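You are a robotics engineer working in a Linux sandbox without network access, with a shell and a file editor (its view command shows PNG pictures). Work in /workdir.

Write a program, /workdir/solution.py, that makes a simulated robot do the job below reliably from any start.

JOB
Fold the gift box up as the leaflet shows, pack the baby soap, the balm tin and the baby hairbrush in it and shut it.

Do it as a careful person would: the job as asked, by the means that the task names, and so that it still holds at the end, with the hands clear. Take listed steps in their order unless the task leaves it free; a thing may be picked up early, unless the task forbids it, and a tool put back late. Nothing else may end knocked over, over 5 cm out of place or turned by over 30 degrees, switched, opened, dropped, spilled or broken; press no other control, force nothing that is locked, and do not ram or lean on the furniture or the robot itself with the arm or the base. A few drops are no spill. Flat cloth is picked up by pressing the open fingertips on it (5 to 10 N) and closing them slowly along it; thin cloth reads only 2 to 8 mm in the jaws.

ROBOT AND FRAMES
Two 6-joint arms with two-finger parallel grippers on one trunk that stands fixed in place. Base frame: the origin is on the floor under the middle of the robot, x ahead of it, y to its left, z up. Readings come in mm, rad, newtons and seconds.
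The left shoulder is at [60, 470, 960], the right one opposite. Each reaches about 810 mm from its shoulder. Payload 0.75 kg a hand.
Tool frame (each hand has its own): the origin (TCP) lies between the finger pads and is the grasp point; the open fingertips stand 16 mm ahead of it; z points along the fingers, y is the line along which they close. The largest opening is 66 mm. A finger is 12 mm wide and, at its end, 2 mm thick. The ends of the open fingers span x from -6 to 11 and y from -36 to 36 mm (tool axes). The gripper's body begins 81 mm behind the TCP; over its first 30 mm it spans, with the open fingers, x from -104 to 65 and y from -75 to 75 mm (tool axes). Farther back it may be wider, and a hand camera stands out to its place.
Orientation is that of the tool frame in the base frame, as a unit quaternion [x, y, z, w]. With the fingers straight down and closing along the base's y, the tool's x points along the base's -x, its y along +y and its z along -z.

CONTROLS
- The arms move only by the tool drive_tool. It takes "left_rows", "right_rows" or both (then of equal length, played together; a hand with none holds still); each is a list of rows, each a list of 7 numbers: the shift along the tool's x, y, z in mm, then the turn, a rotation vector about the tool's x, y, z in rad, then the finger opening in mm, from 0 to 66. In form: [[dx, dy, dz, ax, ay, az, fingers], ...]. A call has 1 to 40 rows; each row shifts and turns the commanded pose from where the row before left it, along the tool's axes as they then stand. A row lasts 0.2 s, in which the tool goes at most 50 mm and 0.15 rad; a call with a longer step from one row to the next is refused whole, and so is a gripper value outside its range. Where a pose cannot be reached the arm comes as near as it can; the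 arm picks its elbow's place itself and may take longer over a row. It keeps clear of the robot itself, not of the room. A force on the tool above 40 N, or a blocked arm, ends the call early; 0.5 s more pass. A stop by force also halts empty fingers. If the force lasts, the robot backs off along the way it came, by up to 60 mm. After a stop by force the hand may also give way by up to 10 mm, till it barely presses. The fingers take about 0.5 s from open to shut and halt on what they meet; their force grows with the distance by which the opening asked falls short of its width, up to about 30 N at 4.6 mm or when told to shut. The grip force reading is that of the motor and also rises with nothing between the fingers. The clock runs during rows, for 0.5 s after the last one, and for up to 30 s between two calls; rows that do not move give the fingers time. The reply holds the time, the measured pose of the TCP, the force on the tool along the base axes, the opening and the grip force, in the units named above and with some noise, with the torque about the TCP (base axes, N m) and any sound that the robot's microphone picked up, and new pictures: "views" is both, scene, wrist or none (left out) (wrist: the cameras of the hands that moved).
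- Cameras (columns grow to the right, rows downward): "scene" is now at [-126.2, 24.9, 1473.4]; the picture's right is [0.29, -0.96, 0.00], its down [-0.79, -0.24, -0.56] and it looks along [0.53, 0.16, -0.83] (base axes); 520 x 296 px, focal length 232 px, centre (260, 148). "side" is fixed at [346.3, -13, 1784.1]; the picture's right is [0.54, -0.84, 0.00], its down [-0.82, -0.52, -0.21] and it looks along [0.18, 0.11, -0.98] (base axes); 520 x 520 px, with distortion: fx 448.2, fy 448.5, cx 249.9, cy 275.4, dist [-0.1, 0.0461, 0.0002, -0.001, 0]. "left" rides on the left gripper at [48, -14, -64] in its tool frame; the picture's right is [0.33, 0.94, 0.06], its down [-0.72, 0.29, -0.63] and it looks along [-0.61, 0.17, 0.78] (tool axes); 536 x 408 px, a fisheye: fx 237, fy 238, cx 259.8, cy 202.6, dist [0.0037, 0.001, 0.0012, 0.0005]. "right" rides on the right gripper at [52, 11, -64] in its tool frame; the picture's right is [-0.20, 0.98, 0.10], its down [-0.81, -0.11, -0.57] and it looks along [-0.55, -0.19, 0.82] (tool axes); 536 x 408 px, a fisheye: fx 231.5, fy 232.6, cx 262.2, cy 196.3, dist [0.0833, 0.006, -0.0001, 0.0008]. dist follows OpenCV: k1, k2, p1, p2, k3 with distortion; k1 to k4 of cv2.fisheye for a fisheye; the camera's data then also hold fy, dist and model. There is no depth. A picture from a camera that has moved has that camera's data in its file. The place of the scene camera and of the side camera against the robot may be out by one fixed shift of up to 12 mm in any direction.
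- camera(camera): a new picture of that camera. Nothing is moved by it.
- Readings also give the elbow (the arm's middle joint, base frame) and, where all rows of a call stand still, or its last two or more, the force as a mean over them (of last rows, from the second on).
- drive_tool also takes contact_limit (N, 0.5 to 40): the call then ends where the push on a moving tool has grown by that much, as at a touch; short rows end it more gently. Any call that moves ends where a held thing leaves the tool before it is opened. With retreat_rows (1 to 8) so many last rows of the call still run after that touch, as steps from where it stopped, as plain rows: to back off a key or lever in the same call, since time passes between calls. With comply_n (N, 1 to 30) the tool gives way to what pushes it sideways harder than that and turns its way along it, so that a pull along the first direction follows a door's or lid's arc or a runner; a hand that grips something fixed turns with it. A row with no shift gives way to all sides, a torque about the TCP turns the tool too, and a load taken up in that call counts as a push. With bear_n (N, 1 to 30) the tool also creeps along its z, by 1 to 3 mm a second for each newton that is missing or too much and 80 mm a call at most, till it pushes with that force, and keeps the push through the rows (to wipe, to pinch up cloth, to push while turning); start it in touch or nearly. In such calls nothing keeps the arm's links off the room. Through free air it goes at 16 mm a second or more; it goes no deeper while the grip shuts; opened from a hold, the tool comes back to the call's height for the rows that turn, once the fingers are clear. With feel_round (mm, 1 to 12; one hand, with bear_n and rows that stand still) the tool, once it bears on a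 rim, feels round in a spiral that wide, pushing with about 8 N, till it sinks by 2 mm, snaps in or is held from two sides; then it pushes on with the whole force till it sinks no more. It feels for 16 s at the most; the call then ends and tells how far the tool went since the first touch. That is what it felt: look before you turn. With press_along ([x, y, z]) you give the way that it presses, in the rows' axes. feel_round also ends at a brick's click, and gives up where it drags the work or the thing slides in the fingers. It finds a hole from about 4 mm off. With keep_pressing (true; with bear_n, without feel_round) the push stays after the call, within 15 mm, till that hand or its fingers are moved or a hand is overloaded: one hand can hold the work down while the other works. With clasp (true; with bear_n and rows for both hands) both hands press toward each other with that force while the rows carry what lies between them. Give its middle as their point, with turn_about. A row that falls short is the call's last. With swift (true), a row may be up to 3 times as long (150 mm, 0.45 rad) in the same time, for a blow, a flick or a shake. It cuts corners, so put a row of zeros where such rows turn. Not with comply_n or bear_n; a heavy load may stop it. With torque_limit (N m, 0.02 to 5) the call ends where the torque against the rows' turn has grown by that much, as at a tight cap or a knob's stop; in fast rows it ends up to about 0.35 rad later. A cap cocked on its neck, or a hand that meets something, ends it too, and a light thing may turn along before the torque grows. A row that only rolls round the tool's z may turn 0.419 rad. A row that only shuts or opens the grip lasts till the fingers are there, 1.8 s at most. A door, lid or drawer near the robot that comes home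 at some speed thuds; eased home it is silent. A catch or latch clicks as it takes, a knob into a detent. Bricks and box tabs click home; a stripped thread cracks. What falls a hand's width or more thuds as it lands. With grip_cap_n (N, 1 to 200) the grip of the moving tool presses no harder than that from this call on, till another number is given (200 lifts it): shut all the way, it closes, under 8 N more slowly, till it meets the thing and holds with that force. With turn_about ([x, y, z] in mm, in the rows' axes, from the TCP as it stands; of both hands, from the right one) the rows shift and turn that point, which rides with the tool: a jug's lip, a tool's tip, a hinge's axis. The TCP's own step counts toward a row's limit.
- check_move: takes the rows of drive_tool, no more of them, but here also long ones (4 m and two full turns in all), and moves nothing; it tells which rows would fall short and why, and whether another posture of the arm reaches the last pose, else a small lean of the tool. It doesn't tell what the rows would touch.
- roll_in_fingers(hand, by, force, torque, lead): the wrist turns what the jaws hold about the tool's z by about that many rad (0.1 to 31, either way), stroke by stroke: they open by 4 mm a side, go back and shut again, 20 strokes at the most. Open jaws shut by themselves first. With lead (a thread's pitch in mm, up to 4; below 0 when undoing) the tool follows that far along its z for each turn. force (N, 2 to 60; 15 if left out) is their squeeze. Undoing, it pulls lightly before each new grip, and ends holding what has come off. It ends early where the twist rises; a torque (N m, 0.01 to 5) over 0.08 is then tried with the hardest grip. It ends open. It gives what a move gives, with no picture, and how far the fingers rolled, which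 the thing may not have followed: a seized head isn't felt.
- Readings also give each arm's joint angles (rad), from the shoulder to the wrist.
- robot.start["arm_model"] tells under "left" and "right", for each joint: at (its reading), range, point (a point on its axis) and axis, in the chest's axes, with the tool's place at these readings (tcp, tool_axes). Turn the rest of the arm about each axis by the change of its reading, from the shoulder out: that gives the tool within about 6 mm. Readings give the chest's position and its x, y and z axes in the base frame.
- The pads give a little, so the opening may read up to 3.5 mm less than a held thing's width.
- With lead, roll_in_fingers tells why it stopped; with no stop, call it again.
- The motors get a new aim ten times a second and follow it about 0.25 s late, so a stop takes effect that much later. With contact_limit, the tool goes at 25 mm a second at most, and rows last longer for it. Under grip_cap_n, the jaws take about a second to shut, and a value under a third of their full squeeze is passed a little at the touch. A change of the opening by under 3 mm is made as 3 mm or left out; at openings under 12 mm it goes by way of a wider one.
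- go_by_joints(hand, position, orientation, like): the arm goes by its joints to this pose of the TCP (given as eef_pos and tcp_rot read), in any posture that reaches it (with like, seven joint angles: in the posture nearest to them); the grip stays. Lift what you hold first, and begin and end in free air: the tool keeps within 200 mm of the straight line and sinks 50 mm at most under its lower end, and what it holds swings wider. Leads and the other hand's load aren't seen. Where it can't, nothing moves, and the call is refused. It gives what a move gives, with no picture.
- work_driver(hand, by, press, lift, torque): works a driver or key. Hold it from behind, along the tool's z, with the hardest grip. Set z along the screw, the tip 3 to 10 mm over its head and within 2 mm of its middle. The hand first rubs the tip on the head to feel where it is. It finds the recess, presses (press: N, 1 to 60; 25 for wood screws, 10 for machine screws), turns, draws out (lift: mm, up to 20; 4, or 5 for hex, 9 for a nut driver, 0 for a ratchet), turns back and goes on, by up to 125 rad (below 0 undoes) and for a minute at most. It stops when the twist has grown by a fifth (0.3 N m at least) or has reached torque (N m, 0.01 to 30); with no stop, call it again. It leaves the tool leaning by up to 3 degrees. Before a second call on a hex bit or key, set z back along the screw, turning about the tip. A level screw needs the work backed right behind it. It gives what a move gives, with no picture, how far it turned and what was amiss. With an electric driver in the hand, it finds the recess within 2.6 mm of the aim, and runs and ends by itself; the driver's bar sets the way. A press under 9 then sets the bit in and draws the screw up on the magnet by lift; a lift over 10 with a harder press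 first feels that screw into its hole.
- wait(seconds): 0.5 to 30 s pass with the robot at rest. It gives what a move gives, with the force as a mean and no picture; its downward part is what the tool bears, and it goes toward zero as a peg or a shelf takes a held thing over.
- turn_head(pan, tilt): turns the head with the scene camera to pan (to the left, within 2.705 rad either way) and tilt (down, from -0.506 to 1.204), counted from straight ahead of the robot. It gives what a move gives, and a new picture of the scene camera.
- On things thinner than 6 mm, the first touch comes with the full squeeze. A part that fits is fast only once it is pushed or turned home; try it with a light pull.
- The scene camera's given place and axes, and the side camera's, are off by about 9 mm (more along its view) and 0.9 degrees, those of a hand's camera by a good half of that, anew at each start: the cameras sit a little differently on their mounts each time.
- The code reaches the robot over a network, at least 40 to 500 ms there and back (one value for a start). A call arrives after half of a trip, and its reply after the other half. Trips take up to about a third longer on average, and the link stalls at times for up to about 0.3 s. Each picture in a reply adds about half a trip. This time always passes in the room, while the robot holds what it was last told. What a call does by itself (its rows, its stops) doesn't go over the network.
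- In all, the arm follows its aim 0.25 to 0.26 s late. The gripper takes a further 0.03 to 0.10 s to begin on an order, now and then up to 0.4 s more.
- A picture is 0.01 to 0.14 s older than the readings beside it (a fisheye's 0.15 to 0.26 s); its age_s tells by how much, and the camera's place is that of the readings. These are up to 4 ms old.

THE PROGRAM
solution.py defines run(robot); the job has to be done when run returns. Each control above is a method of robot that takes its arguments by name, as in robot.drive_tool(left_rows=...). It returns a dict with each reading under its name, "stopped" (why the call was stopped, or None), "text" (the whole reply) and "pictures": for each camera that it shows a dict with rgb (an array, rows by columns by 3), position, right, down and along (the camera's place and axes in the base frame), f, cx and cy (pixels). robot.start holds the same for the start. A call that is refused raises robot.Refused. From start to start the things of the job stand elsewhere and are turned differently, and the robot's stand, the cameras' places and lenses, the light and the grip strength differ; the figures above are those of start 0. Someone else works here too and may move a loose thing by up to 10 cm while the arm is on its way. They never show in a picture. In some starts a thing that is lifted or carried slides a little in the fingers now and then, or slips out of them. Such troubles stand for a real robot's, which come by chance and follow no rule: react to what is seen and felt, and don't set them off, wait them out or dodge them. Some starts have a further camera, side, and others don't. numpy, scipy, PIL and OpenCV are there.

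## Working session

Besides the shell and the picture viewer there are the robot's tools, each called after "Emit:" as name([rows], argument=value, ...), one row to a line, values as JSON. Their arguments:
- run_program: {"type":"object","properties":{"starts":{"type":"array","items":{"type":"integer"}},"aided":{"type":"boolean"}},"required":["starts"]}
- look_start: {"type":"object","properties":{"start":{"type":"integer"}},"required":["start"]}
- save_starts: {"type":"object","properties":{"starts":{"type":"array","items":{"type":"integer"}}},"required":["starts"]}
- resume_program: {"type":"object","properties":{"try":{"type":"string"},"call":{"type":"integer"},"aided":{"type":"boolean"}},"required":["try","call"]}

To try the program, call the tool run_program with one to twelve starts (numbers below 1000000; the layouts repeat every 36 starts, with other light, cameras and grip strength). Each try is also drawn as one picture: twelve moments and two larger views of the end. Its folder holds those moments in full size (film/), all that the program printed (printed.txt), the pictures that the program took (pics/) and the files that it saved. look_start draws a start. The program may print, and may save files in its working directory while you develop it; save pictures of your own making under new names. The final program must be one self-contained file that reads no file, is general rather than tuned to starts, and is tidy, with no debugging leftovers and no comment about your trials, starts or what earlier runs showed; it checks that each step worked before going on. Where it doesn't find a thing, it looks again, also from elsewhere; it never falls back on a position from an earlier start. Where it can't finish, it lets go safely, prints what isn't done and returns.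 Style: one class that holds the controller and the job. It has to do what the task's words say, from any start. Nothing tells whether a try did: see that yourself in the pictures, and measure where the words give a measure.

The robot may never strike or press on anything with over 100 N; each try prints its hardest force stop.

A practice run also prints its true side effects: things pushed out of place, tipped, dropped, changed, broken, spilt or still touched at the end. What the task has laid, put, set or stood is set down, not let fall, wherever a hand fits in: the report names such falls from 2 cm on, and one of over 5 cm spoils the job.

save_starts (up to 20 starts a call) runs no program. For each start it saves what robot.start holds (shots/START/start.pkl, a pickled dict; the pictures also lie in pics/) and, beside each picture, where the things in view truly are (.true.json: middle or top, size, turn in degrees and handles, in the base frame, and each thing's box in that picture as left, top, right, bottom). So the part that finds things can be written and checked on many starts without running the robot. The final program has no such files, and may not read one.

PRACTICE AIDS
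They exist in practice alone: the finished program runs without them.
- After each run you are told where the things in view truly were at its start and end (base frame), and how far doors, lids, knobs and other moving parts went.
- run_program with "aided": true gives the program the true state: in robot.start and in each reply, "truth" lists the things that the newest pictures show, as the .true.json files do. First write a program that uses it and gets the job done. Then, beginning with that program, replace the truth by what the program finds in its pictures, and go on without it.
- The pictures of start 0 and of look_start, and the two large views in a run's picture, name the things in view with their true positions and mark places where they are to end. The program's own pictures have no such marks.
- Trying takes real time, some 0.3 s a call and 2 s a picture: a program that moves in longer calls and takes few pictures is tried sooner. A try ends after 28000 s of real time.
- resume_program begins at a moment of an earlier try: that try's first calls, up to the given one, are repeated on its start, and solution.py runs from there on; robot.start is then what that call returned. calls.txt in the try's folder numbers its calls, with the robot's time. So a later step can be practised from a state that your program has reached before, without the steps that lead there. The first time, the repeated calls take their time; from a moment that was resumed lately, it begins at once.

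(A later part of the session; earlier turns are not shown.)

Emit:
run_program(starts=[315,290,293,288,319,296,302,294,314,301,306,310])

```text
start 315: the program ran to its end; ended at 2637 s after 1118 calls; force stops 0; side effects: none; picture: runs/114_start315/film.png
truly, at the start (base frame, mm): gift box middle [401.0, 158.0, 735.0], turned -6.0 degrees; baby soap middle [316.0, -126.0, 745.0], turned 115.0 degrees; gift box inside top [401.0, 160.0, 737.0], turned -6.0 degrees; balm tin middle [496.0, -125.0, 744.0], turned 2.0 degrees; baby hairbrush middle [629.0, 84.0, 744.0], turned 81.0 degrees; gift box left back ear middle [302.0, 284.0, 735.0], turned to 0.0 degrees (shut 90.0, open 0.0); gift box back wall middle [412.0, 274.0, 735.0], turned to -0.0 degrees (shut 90.0, open 0.0); gift box left side middle [290.0, 169.0, 735.0], turned to 0.0 degrees (shut 90.0, open 0.0); gift box left lid wing middle [323.0, 397.0, 735.0], turned to 0.0 degrees (shut 90.0, open 0.0); gift box lid middle [423.0, 384.0, 735.0], turned to 0.0 degrees (shut 90.0, open 0.0); gift box right back ear middle [523.0, 262.0, 735.0], turned to 0.0 degrees (shut 90.0, open 0.0); gift box right side middle [512.0, 147.0, 735.0], turned to 0.0 degrees (shut 90.0, open 0.0); gift box left front ear middle [279.0, 52.0, 735.0], turned to -0.0 degrees (shut 90.0, open 0.0); gift box front wall middle [390.0, 42.0, 735.0], turned to -0.0 degrees (shut 90.0, open 0.0); gift box right lid wing middle [524.0, 378.0, 735.0], turned to 0.0 degrees (shut 90.0, open 0.0); gift box inner wall middle [385.0, -13.0, 735.0], turned to 0.0 degrees (shut 90.0, open 0.0)
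truly, at the end (base frame, mm): gift box middle [436.0, 39.0, 735.0], turned 13.0 degrees; baby soap middle [417.0, 2.0, 748.0], turned -168.0 degrees; gift box inside top [436.0, 41.0, 737.0], turned 13.0 degrees; balm tin middle [394.0, 66.0, 747.0], turned 135.0 degrees; baby hairbrush middle [484.0, 55.0, 747.0], turned 106.0 degrees
truly, parts that move: gift box left back ear turns from 90 (shut) to 0 (open) degrees: 0 at the start, -71.1 to 172 on the way, 89.6 at the end; gift box back wall turns from 90 (shut) to 0 (open) degrees: -0 at the start, -0.1 to 91.3 on the way, 87.6 at the end; gift box left side turns from 90 (shut) to 0 (open) degrees: 0 at the start, 0 to 158.8 on the way, 89.6 at the end; gift box left lid wing turns from 90 (shut) to 0 (open) degrees: 0 at the start, 0 to 167 on the way, 93.5 at the end; gift box lid turns from 90 (shut) to 0 (open) degrees: 0 at the start, -1.3 to 94.6 on the way, 94.6 at the end; gift box right back ear turns from 90 (shut) to 0 (open) degrees: 0 at the start, -74.2 to 162.1 on the way, 89.4 at the end; gift box right side turns from 90 (shut) to 0 (open) degrees: 0 at the start, 0 to 159.9 on the way, 89.6 at the end; gift box left front ear turns from 90 (shut) to 0 (open) degrees: -0 at the start, -71.1 to 167 on the way, 89.6 at the end
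Setback: a pose was out of reach
Setback: a pose was out of reach
Setback: a pose was out of reach
Setback: a pose was out of reach
The box is folded, packed and shut.

start 290: the program ran to its end; ended at 1736 s after 695 calls; force stops 5, the hardest at 44 N; side effects: none; picture: runs/114_start290/film.png
truly, at the start (base frame, mm): gift box middle [236.0, 357.0, 750.0], turned 3.0 degrees; baby soap middle [406.0, -70.0, 759.0], turned 87.0 degrees; gift box inside top [235.0, 358.0, 751.0], turned 3.0 degrees; balm tin middle [359.0, 114.0, 758.0], turned 8.0 degrees; baby hairbrush middle [505.0, 53.0, 758.0], turned -86.0 degrees; gift box right back ear middle [341.0, 478.0, 750.0], turned to 0.0 degrees (shut 90.0, open 0.0); gift box right side middle [347.0, 362.0, 750.0], turned to 0.0 degrees (shut 90.0, open 0.0); gift box inner wall middle [244.0, 185.0, 750.0], turned to 0.0 degrees (shut 90.0, open 0.0); gift box back wall middle [230.0, 473.0, 750.0], turned to -0.0 degrees (shut 90.0, open 0.0); gift box right lid wing middle [325.0, 592.0, 750.0], turned to 0.0 degrees (shut 90.0, open 0.0); gift box wall top middle [243.0, 213.0, 750.0], turned to -0.0 degrees (shut 90.0, open 0.0); leaflet middle [603.0, 370.0, 881.0], turned -95.0 degrees; gift box right front ear middle [352.0, 245.0, 750.0], turned to -0.0 degrees (shut 90.0, open 0.0); gift box lid middle [224.0, 584.0, 750.0], turned to 0.0 degrees (shut 90.0, open 0.0); gift box front wall middle [241.0, 240.0, 750.0], turned to -0.0 degrees (shut 90.0, open 0.0); gift box left side middle [125.0, 351.0, 750.0], turned to -0.0 degrees (shut 90.0, open 0.0)
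truly, at the end (base frame, mm): gift box middle [392.0, -83.0, 750.0], turned 15.0 degrees; baby soap middle [626.0, -117.0, 759.0], turned -179.0 degrees; gift box inside top [392.0, -81.0, 751.0], turned 15.0 degrees; balm tin middle [276.0, -305.0, 758.0], turned 100.0 degrees; baby hairbrush middle [611.0, -243.0, 758.0], turned -141.0 degrees; gift box lid flap middle [304.0, 239.0, 750.0], turned to 0.1 degrees (shut 90.0, open 0.0); gift box left front ear middle [361.0, -182.0, 774.0], turned to 91.5 degrees (shut 90.0, open 0.0); gift box inner wall middle [438.0, -248.0, 750.0], turned to 0.1 degrees (shut 90.0, open 0.0); gift box wall top middle [431.0, -222.0, 750.0], turned to -0.1 degrees (shut 90.0, open 0.0); leaflet middle [611.0, 370.0, 881.0], turned -93.0 degrees; gift box front wall middle [423.0, -195.0, 750.0], turned to 0.1 degrees (shut 90.0, open 0.0); gift box lid middle [332.0, 136.0, 750.0], turned to -0.0 degrees (shut 90.0, open 0.0); gift box left side middle [309.0, -106.0, 775.0], turned to 90.4 degrees (shut 90.0, open 0.0)
truly, parts that move: gift box right back ear turns from 90 (shut) to 0 (open) degrees: 0 at the start, -74.3 to 167.1 on the way, 91.4 at the end; gift box right side turns from 90 (shut) to 0 (open) degrees: 0 at the start, 0 to 159.8 on the way, 78.4 at the end; gift box inner wall turns from 90 (shut) to 0 (open) degrees: 0 at the start, -0.2 to 0.1 on the way, 0.1 at the end; gift box back wall turns from 90 (shut) to 0 (open) degrees: -0 at the start, -0.2 to 0.1 on the way, 0 at the end; gift box right lid wing turns from 90 (shut) to 0 (open) degrees: 0 at the start, 0 to 0.4 on the way, 0.4 at the end; gift box wall top turns from 90 (shut) to 0 (open) degrees: -0 at the start, -0.1 to -0 on the way,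 -0.1 at the end; gift box right front ear turns from 90 (shut) to 0 (open) degrees: -0 at the start, -74.3 to 171 on the way, 93.4 at the end; gift box lid turns from 90 (shut) to 0 (open) degrees: 0 at the start, -0.1 to 0 on the way, -0 at the end
Setback: stopped in row 3 (right hand): the force on the tool passed its limit at 44 N 
Setback: stopped in row 3 (right hand): the force on the tool passed its limit at 44 N 
Setback: stopped in row 3 (right hand): the force on the tool passed its limit at 40 N 
Setback: stopped in row 3 (right hand): the force on the tool passed its limit at 41 N 
Setback: stopped in row 3 (right hand): the force on the tool passed its limit at 42 N 
Giving up: could not fold the left back ear. Not done: folding the walls, folding the wings and the flap, packing the brush, packing the soap, packing the tin, shutting the lid.

start 293: the program ran to its end; ended at 3022 s after 1156 calls; force stops 0; side effects: none; picture: runs/114_start293/film.png
truly, at the start (base frame, mm): gift box middle [298.0, 101.0, 736.0], turned 25.0 degrees; baby soap middle [567.0, -121.0, 745.0], turned 147.0 degrees; gift box inside top [297.0, 102.0, 737.0], turned 25.0 degrees; balm tin middle [562.0, -212.0, 745.0], turned -131.0 degrees; baby hairbrush middle [603.0, 46.0, 744.0], turned 82.0 degrees; gift box right side middle [399.0, 148.0, 736.0], turned to 0.0 degrees (shut 90.0, open 0.0); gift box back wall middle [249.0, 206.0, 736.0], turned to -0.0 degrees (shut 90.0, open 0.0); gift box right back ear middle [349.0, 252.0, 736.0], turned to 0.0 degrees (shut 90.0, open 0.0); gift box front wall middle [347.0, -5.0, 736.0], turned to -0.0 degrees (shut 90.0, open 0.0); gift box inner wall middle [371.0, -55.0, 736.0],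 turned to 0.0 degrees (shut 90.0, open 0.0); gift box right front ear middle [448.0, 41.0, 736.0], turned to -0.0 degrees (shut 90.0, open 0.0); gift box wall top middle [359.0, -30.0, 736.0], turned to -0.0 degrees (shut 90.0, open 0.0); gift box left side middle [197.0, 53.0, 736.0], turned to 0.0 degrees (shut 90.0, open 0.0); gift box left front ear middle [247.0, -53.0, 736.0], turned to -0.0 degrees (shut 90.0, open 0.0); gift box left back ear middle [148.0, 158.0, 736.0], turned to 0.0 degrees (shut 90.0, open 0.0); gift box lid middle [202.0, 306.0, 736.0], turned to 0.0 degrees (shut 90.0, open 0.0)
truly, at the end (base frame, mm): gift box middle [438.0, -119.0, 736.0], turned 19.0 degrees; baby soap middle [481.0, -140.0, 748.0], turned -162.0 degrees; gift box inside top [438.0, -117.0, 737.0], turned 19.0 degrees; balm tin middle [414.0, -160.0, 748.0], turned 12.0 degrees; baby hairbrush middle [433.0, -79.0, 748.0], turned 25.0 degrees; leaflet middle [449.0, 415.0, 867.0], turned -48.0 degrees; gift box left front ear middle [412.0, -221.0, 761.0], turned to 89.6 degrees (shut 90.0, open 0.0); gift box wall top middle [467.0, -202.0, 785.0], turned to 88.0 degrees (shut 90.0, open 0.0); gift box left side middle [356.0, -146.0, 761.0], turned to 89.6 degrees (shut 90.0, open 0.0); gift box left lid wing middle [361.0, -140.0, 763.0], turned to 96.7 degrees (shut 90.0, open 0.0); gift box front wall middle [468.0, -206.0, 761.0], turned to 89.4 degrees (shut 90.0, open 0.0); gift box inner wall middle [466.0, -199.0, 761.0], turned to 91.3 degrees (shut 90.0, open 0.0); gift box lid flap middle [464.0, -195.0, 758.0], turned to 85.0 degrees (shut 90.0, open 0.0)
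truly, parts that move: gift box right side turns from 90 (shut) to 0 (open) degrees: 0 at the start, 0 to 159.6 on the way, 89.6 at the end; gift box back wall turns from 90 (shut) to 0 (open) degrees: -0 at the start, -0 to 91.3 on the way, 87.6 at the end; gift box right back ear turns from 90 (shut) to 0 (open) degrees: 0 at the start, -73.3 to 170.3 on the way, 89.6 at the end; gift box front wall turns from 90 (shut) to 0 (open) degrees: -0 at the start, -0.1 to 91.5 on the way, 89.4 at the end; gift box inner wall turns from 90 (shut) to 0 (open) degrees: 0 at the start, 0 to 109.3 on the way, 91.3 at the end; gift box right front ear turns from 90 (shut) to 0 (open) degrees: -0 at the start, -73.3 to 169 on the way, 89.6 at the end; gift box wall top turns from 90 (shut) to 0 (open) degrees: -0 at the start, -0.1 to 97.9 on the way, 88 at the end; gift box left side turns from 90 (shut) to 0 (open) degrees: 0 at the start, 0 to 157.5 on the way, 89.6 at the end
The box is folded, packed and shut.

start 288: the program ran to its end; ended at 2547 s after 1044 calls; force stops 0; side effects: none; picture: runs/114_start288/film.png
truly, at the start (base frame, mm): gift box middle [522.0, 224.0, 741.0], turned -8.0 degrees; baby soap middle [442.0, -89.0, 751.0], turned 162.0 degrees; gift box inside top [522.0, 225.0, 742.0], turned -8.0 degrees; balm tin middle [439.0, -16.0, 750.0], turned -110.0 degrees; baby hairbrush middle [566.0, -224.0, 749.0], turned 98.0 degrees; gift box left back ear middle [428.0, 353.0, 741.0], turned to 0.0 degrees (shut 90.0, open 0.0); gift box left side middle [412.0, 239.0, 741.0], turned to 0.0 degrees (shut 90.0, open 0.0); gift box back wall middle [538.0, 339.0, 741.0], turned to -0.0 degrees (shut 90.0, open 0.0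); gift box left lid wing middle [453.0, 466.0, 741.0], turned to 0.0 degrees (shut 90.0, open 0.0); gift box left front ear middle [396.0, 122.0, 741.0], turned to -0.0 degrees (shut 90.0, open 0.0); gift box lid middle [553.0, 449.0, 741.0], turned to 0.0 degrees (shut 90.0, open 0.0); gift box front wall middle [506.0, 108.0, 741.0], turned to -0.0 degrees (shut 90.0, open 0.0); gift box right back ear middle [648.0, 323.0, 741.0], turned to 0.0 degrees (shut 90.0, open 0.0); gift box right side middle [632.0, 209.0, 741.0], turned to 0.0 degrees (shut 90.0, open 0.0); gift box wall top middle [503.0, 81.0, 741.0], turned to -0.0 degrees (shut 90.0, open 0.0); gift box inner wall middle [499.0, 54.0, 741.0], turned to 0.0 degrees (shut 90.0, open 0.0)
truly, at the end (base frame, mm): gift box middle [518.0, -59.0, 741.0], turned 1.0 degrees; baby soap middle [532.0, -361.0, 751.0], turned -91.0 degrees; gift box inside top [518.0, -57.0, 742.0], turned 1.0 degrees; balm tin middle [633.0, -340.0, 750.0], turned 161.0 degrees; baby hairbrush middle [453.0, -382.0, 749.0], turned -90.0 degrees; gift box lid flap middle [513.0, 235.0, 874.0], turned to 0.7 degrees (shut 90.0, open 0.0); gift box left lid wing middle [413.0, 146.0, 818.0], turned to 1.3 degrees (shut 90.0, open 0.0)
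truly, parts that move: gift box left back ear turns from 90 (shut) to 0 (open) degrees: 0 at the start, -72.6 to 172 on the way, 98.9 at the end; gift box left side turns from 90 (shut) to 0 (open) degrees: 0 at the start, 0 to 159.2 on the way, 91.6 at the end; gift box back wall turns from 90 (shut) to 0 (open) degrees: -0 at the start, -0.5 to 91.3 on the way, 34.9 at the end; gift box left lid wing turns from 90 (shut) to 0 (open) degrees: 0 at the start, 0 to 1.6 on the way, 1.3 at the end; gift box left front ear turns from 90 (shut) to 0 (open) degrees: -0 at the start, -72.6 to 172 on the way, 89.6 at the end; gift box lid turns from 90 (shut) to 0 (open) degrees: 0 at the start, -8.4 to 4.9 on the way, -1.8 at the end; gift box front wall turns from 90 (shut) to 0 (open) degrees: -0 at the start, -0.1 to 91.5 on the way, 89.4 at the end; gift box right back ear turns from 90 (shut) to 0 (open) degrees: 0 at the start, -77.9 to 170.7 on the way, 91.1 at the end
Setback: the box does not slide as it should
Setback: out of reach
Setback: out of reach
Setback: out of reach
Giving up: could not fold the back wall. Not done: folding the wings and the flap, packing the brush, packing the soap, packing the tin, shutting the lid.

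start 319: the program ran to its end; ended at 3565 s after 1281 calls; force stops 2, the hardest at 48 N; side effects: none; picture: runs/114_start319/film.png
truly, at the start (base frame, mm): gift box middle [309.0, 390.0, 732.0], turned -9.0 degrees; baby soap middle [488.0, -38.0, 742.0], turned -14.0 degrees; gift box inside top [309.0, 392.0, 734.0], turned -9.0 degrees; balm tin middle [275.0, 20.0, 742.0], turned 113.0 degrees; baby hairbrush middle [427.0, 117.0, 741.0], turned 158.0 degrees; gift box back wall middle [327.0, 505.0, 732.0], turned to -0.0 degrees (shut 90.0, open 0.0); gift box right side middle [419.0, 373.0, 732.0], turned to 0.0 degrees (shut 90.0, open 0.0); gift box right back ear middle [437.0, 487.0, 732.0], turned to 0.0 degrees (shut 90.0, open 0.0); gift box left side middle [199.0, 408.0, 732.0], turned to 0.0 degrees (shut 90.0, open 0.0); gift box front wall middle [291.0, 275.0, 732.0], turned to -0.0 degrees (shut 90.0, open 0.0); gift box left back ear middle [218.0, 522.0, 732.0], turned to 0.0 degrees (shut 90.0, open 0.0); gift box right front ear middle [401.0, 257.0, 732.0], turned to -0.0 degrees (shut 90.0, open 0.0); gift box lid middle [345.0, 615.0, 732.0], turned to 0.0 degrees (shut 90.0, open 0.0); gift box right lid wing middle [445.0, 602.0, 732.0], turned to 0.0 degrees (shut 90.0, open 0.0); gift box wall top middle [287.0, 248.0, 732.0], turned to -0.0 degrees (shut 90.0, open 0.0); gift box inner wall middle [282.0, 221.0, 732.0], turned to 0.0 degrees (shut 90.0, open 0.0)
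truly, at the end (base frame, mm): gift box middle [408.0, 7.0, 732.0], turned 8.0 degrees; baby soap middle [443.0, 42.0, 745.0], turned -81.0 degrees; gift box inside top [408.0, 8.0, 734.0], turned 8.0 degrees; balm tin middle [369.0, 34.0, 745.0], turned 148.0 degrees; baby hairbrush middle [411.0, -35.0, 744.0], turned -174.0 degrees
truly, parts that move: gift box back wall turns from 90 (shut) to 0 (open) degrees: -0 at the start, -0.1 to 91 on the way, 87.6 at the end; gift box right side turns from 90 (shut) to 0 (open) degrees: 0 at the start, 0 to 160.7 on the way, 89.6 at the end; gift box right back ear turns from 90 (shut) to 0 (open) degrees: 0 at the start, -77.6 to 167.3 on the way, 89.5 at the end; gift box left side turns from 90 (shut) to 0 (open) degrees: 0 at the start, 0 to 160.2 on the way, 89.6 at the end; gift box front wall turns from 90 (shut) to 0 (open) degrees: -0 at the start, -0.1 to 91.4 on the way, 89.4 at the end; gift box left back ear turns from 90 (shut) to 0 (open) degrees: 0 at the start, -76.1 to 172 on the way, 89.6 at the end; gift box right front ear turns from 90 (shut) to 0 (open) degrees: -0 at the start, -77.6 to 168 on the way, 89.6 at the end; gift box lid turns from 90 (shut) to 0 (open) degrees: 0 at the start, -1.3 to 94.6 on the way, 94.6 at the end
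Setback: stopped in row 5 (left hand): the force on the tool passed its limit at 44 N 
Setback: stopped in row 4 (left hand): the force on the tool passed its limit at 48 N 
The box is folded, packed and shut.

start 296: the program ran to its end; ended at 2017 s after 798 calls; force stops 1, the hardest at 52 N; side effects: none; picture: runs/114_start296/film.png
truly, at the start (base frame, mm): gift box middle [402.0, 373.0, 740.0], turned 13.0 degrees; baby soap middle [348.0, 19.0, 749.0], turned -55.0 degrees; gift box inside top [401.0, 375.0, 741.0], turned 13.0 degrees; balm tin middle [355.0, -60.0, 748.0], turned 56.0 degrees; baby hairbrush middle [481.0, 46.0, 748.0], turned 37.0 degrees; gift box left side middle [293.0, 348.0, 740.0], turned to 0.0 degrees (shut 90.0, open 0.0); gift box left back ear middle [267.0, 460.0, 740.0], turned to 0.0 degrees (shut 90.0, open 0.0); gift box back wall middle [375.0, 487.0, 740.0], turned to -0.0 degrees (shut 90.0, open 0.0); gift box left front ear middle [321.0, 233.0, 740.0], turned to -0.0 degrees (shut 90.0, open 0.0); gift box front wall middle [429.0, 260.0, 740.0], turned to -0.0 degrees (shut 90.0, open 0.0); gift box left lid wing middle [250.0, 574.0, 740.0], turned to 0.0 degrees (shut 90.0, open 0.0); gift box inner wall middle [441.0, 207.0, 740.0], turned to 0.0 degrees (shut 90.0, open 0.0); gift box wall top middle [435.0, 233.0, 740.0], turned to -0.0 degrees (shut 90.0, open 0.0); gift box lid middle [349.0, 595.0, 740.0], turned to 0.0 degrees (shut 90.0, open 0.0); gift box right side middle [510.0, 399.0, 740.0], turned to 0.0 degrees (shut 90.0, open 0.0); gift box right back ear middle [483.0, 512.0, 740.0], turned to 0.0 degrees (shut 90.0, open 0.0)
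truly, at the end (base frame, mm): gift box middle [423.0, 46.0, 740.0], turned 6.0 degrees; baby soap middle [500.0, -318.0, 749.0], turned 89.0 degrees; gift box inside top [423.0, 47.0, 741.0], turned 6.0 degrees; balm tin middle [404.0, -335.0, 748.0], turned -78.0 degrees; baby hairbrush middle [432.0, -16.0, 751.0], turned 163.0 degrees; gift box lid flap middle [387.0, 378.0, 740.0], turned to 0.0 degrees (shut 90.0, open 0.0); gift box left lid wing middle [298.0, 264.0, 740.0], turned to 0.1 degrees (shut 90.0, open 0.0); gift box lid middle [399.0, 272.0, 740.0], turned to -0.0 degrees (shut 90.0, open 0.0); gift box right lid wing middle [499.0, 286.0, 740.0], turned to 0.1 degrees (shut 90.0, open 0.0); gift box left back ear middle [355.0, 125.0, 764.0], turned to 94.8 degrees (shut 90.0, open 0.0)
truly, parts that move: gift box left side turns from 90 (shut) to 0 (open) degrees: 0 at the start, 0 to 161.2 on the way, 90.4 at the end; gift box left back ear turns from 90 (shut) to 0 (open) degrees: 0 at the start, -78.9 to 172 on the way, 94.8 at the end; gift box back wall turns from 90 (shut) to 0 (open) degrees: -0 at the start, -0 to 0.1 on the way, -0 at the end; gift box left front ear turns from 90 (shut) to 0 (open) degrees: -0 at the start, -78.9 to 170.5 on the way, 93.2 at the end; gift box front wall turns from 90 (shut) to 0 (open) degrees: -0 at the start, -0.1 to 91.9 on the way, 52.4 at the end; gift box left lid wing turns from 90 (shut) to 0 (open) degrees: 0 at the start, 0 to 0.1 on the way, 0.1 at the end; gift box inner wall turns from 90 (shut) to 0 (open) degrees: 0 at the start, 0 to 34.1 on the way, 16.3 at the end; gift box wall top turns from 90 (shut) to 0 (open) degrees: -0 at the start, -0.2 to 77.9 on the way, 44.5 at the end
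Setback: stopped in row 10 (right hand): the force on the tool passed its limit at 52 N 
Setback: the card jams
Setback: the card jams
Setback: the card jams
Setback: the card jams
Setback: the card jams
Giving up: could not roll the inner wall in. Not done: folding the walls, folding the wings and the flap, packing the brush, packing the soap, packing the tin, shutting the lid.

start 302: the program ran to its end; ended at 2918 s after 1206 calls; force stops 1, the hardest at 45 N; side effects: none; picture: runs/114_start302/film.png
truly, at the start (base frame, mm): gift box middle [420.0, 139.0, 734.0], turned 40.0 degrees; baby soap middle [541.0, -211.0, 743.0], turned -11.0 degrees; gift box inside top [419.0, 141.0, 735.0], turned 40.0 degrees; balm tin middle [422.0, -203.0, 742.0], turned 104.0 degrees; baby hairbrush middle [303.0, -136.0, 742.0], turned -103.0 degrees; gift box left side middle [335.0, 68.0, 734.0], turned to 0.0 degrees (shut 90.0, open 0.0); gift box left back ear middle [261.0, 158.0, 734.0], turned to 0.0 degrees (shut 90.0, open 0.0); gift box back wall middle [346.0, 229.0, 734.0], turned to -0.0 degrees (shut 90.0, open 0.0); gift box left lid wing middle [195.0, 252.0, 734.0], turned to 0.0 degrees (shut 90.0, open 0.0); gift box left front ear middle [410.0, -22.0, 734.0], turned to -0.0 degrees (shut 90.0, open 0.0); gift box lid middle [275.0, 314.0, 734.0], turned to -0.0 degrees (shut 90.0, open 0.0); gift box front wall middle [494.0, 50.0, 734.0], turned to -0.0 degrees (shut 90.0, open 0.0); gift box right side middle [506.0, 210.0, 734.0], turned to -0.0 degrees (shut 90.0, open 0.0); gift box right back ear middle [432.0, 299.0, 734.0], turned to 0.0 degrees (shut 90.0, open 0.0); gift box wall top middle [512.0, 28.0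, 734.0], turned to -0.0 degrees (shut 90.0, open 0.0); gift box inner wall middle [530.0, 7.0, 734.0], turned to 0.0 degrees (shut 90.0, open 0.0)
truly, at the end (base frame, mm): gift box middle [408.0, 7.0, 734.0], turned 3.0 degrees; baby soap middle [447.0, 44.0, 746.0], turned 93.0 degrees; gift box inside top [408.0, 9.0, 735.0], turned 3.0 degrees; balm tin middle [383.0, 53.0, 745.0], turned 1.0 degrees; baby hairbrush middle [401.0, -37.0, 746.0], turned -1.0 degrees
truly, parts that move: gift box left side turns from 90 (shut) to 0 (open) degrees: 0 at the start, 0 to 161 on the way, 89.6 at the end; gift box left back ear turns from 90 (shut) to 0 (open) degrees: 0 at the start, -78.5 to 164.3 on the way, 89.4 at the end; gift box back wall turns from 90 (shut) to 0 (open) degrees: -0 at the start, -0.1 to 91.2 on the way, 87.6 at the end; gift box left lid wing turns from 90 (shut) to 0 (open) degrees: 0 at the start, 0 to 170.4 on the way, 96.1 at the end; gift box left front ear turns from 90 (shut) to 0 (open) degrees: -0 at the start, -78.5 to 169.3 on the way, 89.6 at the end; gift box lid turns from 90 (shut) to 0 (open) degrees: -0 at the start, -1.3 to 94.6 on the way, 94.6 at the end; gift box front wall turns from 90 (shut) to 0 (open) degrees: -0 at the start, -0.1 to 91.3 on the way, 89.4 at the end; gift box right side turns from 90 (shut) to 0 (open) degrees: -0 at the start, -0 to 160.6 on the way, 89.6 at the end
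Setback: stopped in row 5 (left hand): the force on the tool passed its limit at 45 N 
The box is folded, packed and shut.

start 294: the program ran to its end; ended at 3188 s after 1379 calls; force stops 0; side effects: none; picture: runs/114_start294/film.png
truly, at the start (base frame, mm): gift box middle [440.0, 76.0, 746.0], turned -24.0 degrees; baby soap middle [308.0, -125.0, 756.0], turned 122.0 degrees; gift box inside top [441.0, 77.0, 747.0], turned -24.0 degrees; balm tin middle [457.0, -189.0, 755.0], turned 37.0 degrees; baby hairbrush middle [615.0, -53.0, 754.0], turned -53.0 degrees; gift box left side middle [339.0, 122.0, 746.0], turned to 0.0 degrees (shut 90.0, open 0.0); gift box left front ear middle [290.0, 14.0, 746.0], turned to -0.0 degrees (shut 90.0, open 0.0); gift box front wall middle [392.0, -30.0, 746.0], turned to -0.0 degrees (shut 90.0, open 0.0); gift box left back ear middle [386.0, 227.0, 746.0], turned to 0.0 degrees (shut 90.0, open 0.0); gift box wall top middle [380.0, -56.0, 746.0], turned to -0.0 degrees (shut 90.0, open 0.0); gift box back wall middle [488.0, 182.0, 746.0], turned to -0.0 degrees (shut 90.0, open 0.0); gift box inner wall middle [369.0, -81.0, 746.0], turned to 0.0 degrees (shut 90.0, open 0.0); gift box right side middle [541.0, 30.0, 746.0], turned to 0.0 degrees (shut 90.0, open 0.0); gift box right front ear middle [493.0, -77.0, 746.0], turned to -0.0 degrees (shut 90.0, open 0.0); gift box right back ear middle [589.0, 135.0, 746.0], turned to 0.0 degrees (shut 90.0, open 0.0); gift box left lid wing middle [443.0, 327.0, 746.0], turned to 0.0 degrees (shut 90.0, open 0.0)
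truly, at the end (base frame, mm): gift box middle [446.0, -1.0, 746.0], turned -12.0 degrees; baby soap middle [401.0, -15.0, 759.0], turned -101.0 degrees; balm tin middle [462.0, -24.0, 758.0], turned 130.0 degrees; baby hairbrush middle [450.0, 58.0, 757.0], turned -6.0 degrees
truly, parts that move: gift box left side turns from 90 (shut) to 0 (open) degrees: 0 at the start, 0 to 159.6 on the way, 89.6 at the end; gift box left front ear turns from 90 (shut) to 0 (open) degrees: -0 at the start, -73.9 to 167.1 on the way, 89.6 at the end; gift box front wall turns from 90 (shut) to 0 (open) degrees: -0 at the start, -0.1 to 91.3 on the way, 89.4 at the end; gift box left back ear turns from 90 (shut) to 0 (open) degrees: 0 at the start, -73.9 to 172 on the way, 89.5 at the end; gift box wall top turns from 90 (shut) to 0 (open) degrees: -0 at the start, -0.2 to 95.1 on the way, 89.8 at the end; gift box back wall turns from 90 (shut) to 0 (open) degrees: -0 at the start, -0.2 to 90.7 on the way, 87.6 at the end; gift box inner wall turns from 90 (shut) to 0 (open) degrees: 0 at the start, -0.1 to 110.1 on the way, 89.4 at the end; gift box right side turns from 90 (shut) to 0 (open) degrees: 0 at the start, 0 to 160.4 on the way, 91.3 at the end
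Setback: stopped in row 5 (right hand): the held thing left the tool; the commanded pose is now the measured one
The box is folded, packed and shut.

start 314: the program ran to its end; ended at 2829 s after 1207 calls; force stops 0; side effects: none; picture: runs/114_start314/film.png
truly, at the start (base frame, mm): gift box middle [392.0, 60.0, 737.0], turned 5.0 degrees; baby soap middle [384.0, -190.0, 747.0], turned -95.0 degrees; gift box inside top [392.0, 62.0, 739.0], turned 5.0 degrees; balm tin middle [253.0, -188.0, 747.0], turned -15.0 degrees; baby hairbrush middle [520.0, -233.0, 746.0], turned 85.0 degrees; gift box inner wall middle [406.0, -111.0, 737.0], turned to 0.0 degrees (shut 90.0, open 0.0); gift box left side middle [281.0, 51.0, 737.0], turned to 0.0 degrees (shut 90.0, open 0.0); gift box wall top middle [404.0, -83.0, 737.0], turned to -0.0 degrees (shut 90.0, open 0.0); gift box front wall middle [402.0, -55.0, 737.0], turned to -0.0 degrees (shut 90.0, open 0.0); gift box left front ear middle [291.0, -66.0, 737.0], turned to -0.0 degrees (shut 90.0, open 0.0); gift box back wall middle [383.0, 176.0, 737.0], turned to -0.0 degrees (shut 90.0, open 0.0); gift box left back ear middle [272.0, 167.0, 737.0], turned to 0.0 degrees (shut 90.0, open 0.0); gift box right side middle [503.0, 70.0, 737.0], turned to 0.0 degrees (shut 90.0, open 0.0); gift box right front ear middle [513.0, -47.0, 737.0], turned to -0.0 degrees (shut 90.0, open 0.0); gift box right back ear middle [493.0, 185.0, 737.0], turned to 0.0 degrees (shut 90.0, open 0.0); gift box lid middle [374.0, 287.0, 737.0], turned to 0.0 degrees (shut 90.0, open 0.0)
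truly, at the end (base frame, mm): gift box middle [427.0, 12.0, 737.0], turned 5.0 degrees; baby soap middle [392.0, 53.0, 750.0], turned -174.0 degrees; gift box inside top [427.0, 14.0, 739.0], turned 5.0 degrees; balm tin middle [464.0, 50.0, 750.0], turned -108.0 degrees; baby hairbrush middle [428.0, -32.0, 749.0], turned -178.0 degrees
truly, parts that move: gift box inner wall turns from 90 (shut) to 0 (open) degrees: 0 at the start, 0 to 109.2 on the way, 89.1 at the end; gift box left side turns from 90 (shut) to 0 (open) degrees: 0 at the start, 0 to 158.8 on the way, 89.6 at the end; gift box wall top turns from 90 (shut) to 0 (open) degrees: -0 at the start, -0.3 to 97.8 on the way, 90 at the end; gift box front wall turns from 90 (shut) to 0 (open) degrees: -0 at the start, -0.1 to 91.3 on the way, 89.4 at the end; gift box left front ear turns from 90 (shut) to 0 (open) degrees: -0 at the start, -71.3 to 164 on the way, 89.6 at the end; gift box back wall turns from 90 (shut) to 0 (open) degrees: -0 at the start, -0.1 to 91.3 on the way, 87.6 at the end; gift box left back ear turns from 90 (shut) to 0 (open) degrees: 0 at the start, -71.2 to 167.4 on the way, 89.5 at the end; gift box right side turns from 90 (shut) to 0 (open) degrees: 0 at the start, 0 to 160.9 on the way, 89.6 at the end
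Setback: stopped in row 10 (right hand): the held thing left the tool; the commanded pose is now the measured one
The box is folded, packed and shut.

start 301: the program ran to its end; ended at 3007 s after 1242 calls; force stops 0; side effects: gift soap was dropped, not set down; picture: runs/114_start301/film.png
truly, at the start (base frame, mm): gift box middle [489.0, 307.0, 736.0], turned -8.0 degrees; baby soap middle [583.0, -31.0, 745.0], turned 43.0 degrees; gift box inside top [490.0, 309.0, 737.0], turned -8.0 degrees; balm tin middle [387.0, 80.0, 744.0], turned 80.0 degrees; baby hairbrush middle [382.0, -33.0, 744.0], turned 150.0 degrees; gift box left side middle [379.0, 323.0, 736.0], turned to 0.0 degrees (shut 90.0, open 0.0); gift box left front ear middle [363.0, 207.0, 736.0], turned to -0.0 degrees (shut 90.0, open 0.0); gift box left back ear middle [396.0, 438.0, 736.0], turned to 0.0 degrees (shut 90.0, open 0.0); gift box front wall middle [473.0, 192.0, 736.0], turned to -0.0 degrees (shut 90.0, open 0.0); gift box wall top middle [469.0, 165.0, 736.0], turned to -0.0 degrees (shut 90.0, open 0.0); gift box inner wall middle [465.0, 138.0, 736.0], turned to 0.0 degrees (shut 90.0, open 0.0); gift box back wall middle [506.0, 422.0, 736.0], turned to -0.0 degrees (shut 90.0, open 0.0); gift box right side middle [599.0, 291.0, 736.0], turned to 0.0 degrees (shut 90.0, open 0.0); gift box left lid wing middle [422.0, 550.0, 736.0], turned to 0.0 degrees (shut 90.0, open 0.0); gift box right front ear middle [582.0, 175.0, 736.0], turned to -0.0 degrees (shut 90.0, open 0.0); gift box right back ear middle [616.0, 406.0, 736.0], turned to 0.0 degrees (shut 90.0, open 0.0)
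truly, at the end (base frame, mm): gift box middle [423.0, -11.0, 736.0], turned -8.0 degrees; baby soap middle [675.0, -39.0, 745.0], turned 75.0 degrees; gift box inside top [423.0, -9.0, 737.0], turned -8.0 degrees; balm tin middle [528.0, -385.0, 744.0], turned 131.0 degrees; baby hairbrush middle [414.0, -52.0, 747.0], turned -9.0 degrees; gift box lid flap middle [460.0, 260.0, 880.0], turned to 63.3 degrees (shut 90.0, open 0.0); gift box left lid wing middle [370.0, 195.0, 829.0], turned to 94.5 degrees (shut 90.0, open 0.0); gift box lid middle [451.0, 192.0, 812.0], turned to -1.0 degrees (shut 90.0, open 0.0); gift box right lid wing middle [530.0, 173.0, 830.0], turned to 93.5 degrees (shut 90.0, open 0.0)
truly, parts that move: gift box left side turns from 90 (shut) to 0 (open) degrees: 0 at the start, 0 to 158.2 on the way, 89.7 at the end; gift box left front ear turns from 90 (shut) to 0 (open) degrees: -0 at the start, -69.4 to 168.9 on the way, 89.6 at the end; gift box left back ear turns from 90 (shut) to 0 (open) degrees: 0 at the start, -69.4 to 168.6 on the way, 90.9 at the end; gift box front wall turns from 90 (shut) to 0 (open) degrees: -0 at the start, -0.1 to 91.4 on the way, 89.4 at the end; gift box wall top turns from 90 (shut) to 0 (open) degrees: -0 at the start, -0.2 to 98.2 on the way, 89.1 at the end; gift box inner wall turns from 90 (shut) to 0 (open) degrees: 0 at the start, 0 to 110.8 on the way, 90 at the end; gift box back wall turns from 90 (shut) to 0 (open) degrees: -0 at the start, -0.1 to 90.6 on the way, 34.7 at the end; gift box right side turns from 90 (shut) to 0 (open) degrees: 0 at the start, -0.1 to 159.4 on the way, 89.2 at the end
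Setback: stopped in row 8 (right hand): the held thing left the tool; the commanded pose is now the measured one
Setback: the soap is out of reach
Setback: a pose was out of reach
Setback: a finger is caught
Setback: a finger is caught
Setback: a finger is caught
Setback: the soap is out of reach
Setback: the soap is out of reach
Setback: the soap is out of reach
Setback: the soap is out of reach
Setback: the soap is out of reach
Setback: the soap is out of reach
Setback: the soap is out of reach
Setback: the soap is out of reach
Setback: the soap is out of reach
Giving up: could not pack the soap. Not done: packing the soap, packing the tin, shutting the lid.

start 306: the program ran to its end; ended at 3017 s after 1262 calls; force stops 1, the hardest at 40 N; side effects: none; picture: runs/114_start306/film.png
truly, at the start (base frame, mm): gift box middle [343.0, 221.0, 733.0], turned -4.0 degrees; baby soap middle [353.0, -39.0, 743.0], turned 117.0 degrees; gift box inside top [343.0, 223.0, 735.0], turned -4.0 degrees; balm tin middle [348.0, -127.0, 741.0], turned 73.0 degrees; baby hairbrush middle [506.0, 29.0, 742.0], turned 21.0 degrees; gift box right back ear middle [462.0, 329.0, 733.0], turned to 0.0 degrees (shut 90.0, open 0.0); gift box back wall middle [351.0, 337.0, 733.0], turned to -0.0 degrees (shut 90.0, open 0.0); gift box right lid wing middle [460.0, 444.0, 733.0], turned to 0.0 degrees (shut 90.0, open 0.0); gift box inner wall middle [331.0, 50.0, 733.0], turned to 0.0 degrees (shut 90.0, open 0.0); gift box lid middle [359.0, 448.0, 733.0], turned to 0.0 degrees (shut 90.0, open 0.0); gift box right side middle [454.0, 213.0, 733.0], turned to 0.0 degrees (shut 90.0, open 0.0); gift box wall top middle [332.0, 77.0, 733.0],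 turned to -0.0 degrees (shut 90.0, open 0.0); gift box front wall middle [334.0, 105.0, 733.0], turned to -0.0 degrees (shut 90.0, open 0.0); leaflet middle [707.0, 320.0, 864.0], turned -94.0 degrees; gift box left back ear middle [240.0, 344.0, 733.0], turned to 0.0 degrees (shut 90.0, open 0.0); gift box left front ear middle [224.0, 112.0, 733.0], turned to -0.0 degrees (shut 90.0, open 0.0)
truly, at the end (base frame, mm): gift box middle [399.0, 13.0, 733.0], turned 5.0 degrees; baby soap middle [434.0, 48.0, 746.0], turned 95.0 degrees; gift box inside top [399.0, 15.0, 735.0], turned 5.0 degrees; balm tin middle [369.0, 44.0, 744.0], turned 110.0 degrees; baby hairbrush middle [408.0, -30.0, 745.0], turned 4.0 degrees
truly, parts that move: gift box right back ear turns from 90 (shut) to 0 (open) degrees: 0 at the start, -78.1 to 172 on the way, 89.6 at the end; gift box back wall turns from 90 (shut) to 0 (open) degrees: -0 at the start, -0.1 to 90.9 on the way, 87.6 at the end; gift box right lid wing turns from 90 (shut) to 0 (open) degrees: 0 at the start, 0 to 168.4 on the way, 94 at the end; gift box inner wall turns from 90 (shut) to 0 (open) degrees: 0 at the start, 0 to 108.8 on the way, 90.6 at the end; gift box lid turns from 90 (shut) to 0 (open) degrees: 0 at the start, -1.3 to 94.6 on the way, 94.6 at the end; gift box right side turns from 90 (shut) to 0 (open) degrees: 0 at the start, 0 to 160.9 on the way, 91.3 at the end; gift box wall top turns from 90 (shut) to 0 (open) degrees: -0 at the start, -0.7 to 98.5 on the way, 88.6 at the end; gift box front wall turns from 90 (shut) to 0 (open) degrees: -0 at the start, -0.1 to 91.1 on the way, 89.4 at the end
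Setback: stopped in row 3 (right hand): the force on the tool passed its limit at 40 N 
The box is folded, packed and shut.

start 310: the program ran to its end; ended at 2723 s after 1092 calls; force stops 0; side effects: none; picture: runs/114_start310/film.png
truly, at the start (base frame, mm): gift box middle [451.0, 173.0, 741.0], turned 10.0 degrees; baby soap middle [402.0, -113.0, 751.0], turned -65.0 degrees; gift box inside top [451.0, 175.0, 742.0], turned 10.0 degrees; balm tin middle [417.0, -255.0, 750.0], turned -143.0 degrees; baby hairbrush middle [557.0, -218.0, 749.0], turned 143.0 degrees; gift box left side middle [342.0, 154.0, 741.0], turned to 0.0 degrees (shut 90.0, open 0.0); gift box left front ear middle [362.0, 39.0, 741.0], turned to -0.0 degrees (shut 90.0, open 0.0); gift box left back ear middle [322.0, 268.0, 741.0], turned to 0.0 degrees (shut 90.0, open 0.0); gift box front wall middle [471.0, 59.0, 741.0], turned to -0.0 degrees (shut 90.0, open 0.0); gift box wall top middle [476.0, 31.0, 741.0], turned to -0.0 degrees (shut 90.0, open 0.0); gift box inner wall middle [480.0, 4.0, 741.0], turned to 0.0 degrees (shut 90.0, open 0.0); gift box back wall middle [431.0, 288.0, 741.0], turned to -0.0 degrees (shut 90.0, open 0.0); gift box right side middle [561.0, 192.0, 741.0], turned to 0.0 degrees (shut 90.0, open 0.0); gift box right front ear middle [581.0, 77.0, 741.0], turned to -0.0 degrees (shut 90.0, open 0.0); gift box left lid wing middle [312.0, 383.0, 741.0], turned to 0.0 degrees (shut 90.0, open 0.0); gift box right back ear middle [541.0, 306.0, 741.0], turned to 0.0 degrees (shut 90.0, open 0.0)
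truly, at the end (base frame, mm): gift box middle [423.0, 19.0, 741.0], turned 4.0 degrees; baby soap middle [461.0, 54.0, 754.0], turned 93.0 degrees; gift box inside top [423.0, 21.0, 742.0], turned 4.0 degrees; balm tin middle [381.0, 48.0, 753.0], turned 161.0 degrees; baby hairbrush middle [425.0, -25.0, 752.0], turned -179.0 degrees
truly, parts that move: gift box left side turns from 90 (shut) to 0 (open) degrees: 0 at the start, 0 to 159.8 on the way, 89.7 at the end; gift box left front ear turns from 90 (shut) to 0 (open) degrees: -0 at the start, -74.1 to 165.7 on the way, 89.6 at the end; gift box left back ear turns from 90 (shut) to 0 (open) degrees: 0 at the start, -74.1 to 172 on the way, 93.6 at the end; gift box front wall turns from 90 (shut) to 0 (open) degrees: -0 at the start, -0.1 to 91.6 on the way, 89.4 at the end; gift box wall top turns from 90 (shut) to 0 (open) degrees: -0 at the start, -0.1 to 97 on the way, 90.3 at the end; gift box inner wall turns from 90 (shut) to 0 (open) degrees: 0 at the start, 0 to 108.9 on the way, 88.9 at the end; gift box back wall turns from 90 (shut) to 0 (open) degrees: -0 at the start, -0.1 to 91.2 on the way, 88 at the end; gift box right side turns from 90 (shut) to 0 (open) degrees: 0 at the start, 0 to 159.2 on the way, 89.6 at the end
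The box is folded, packed and shut.
```

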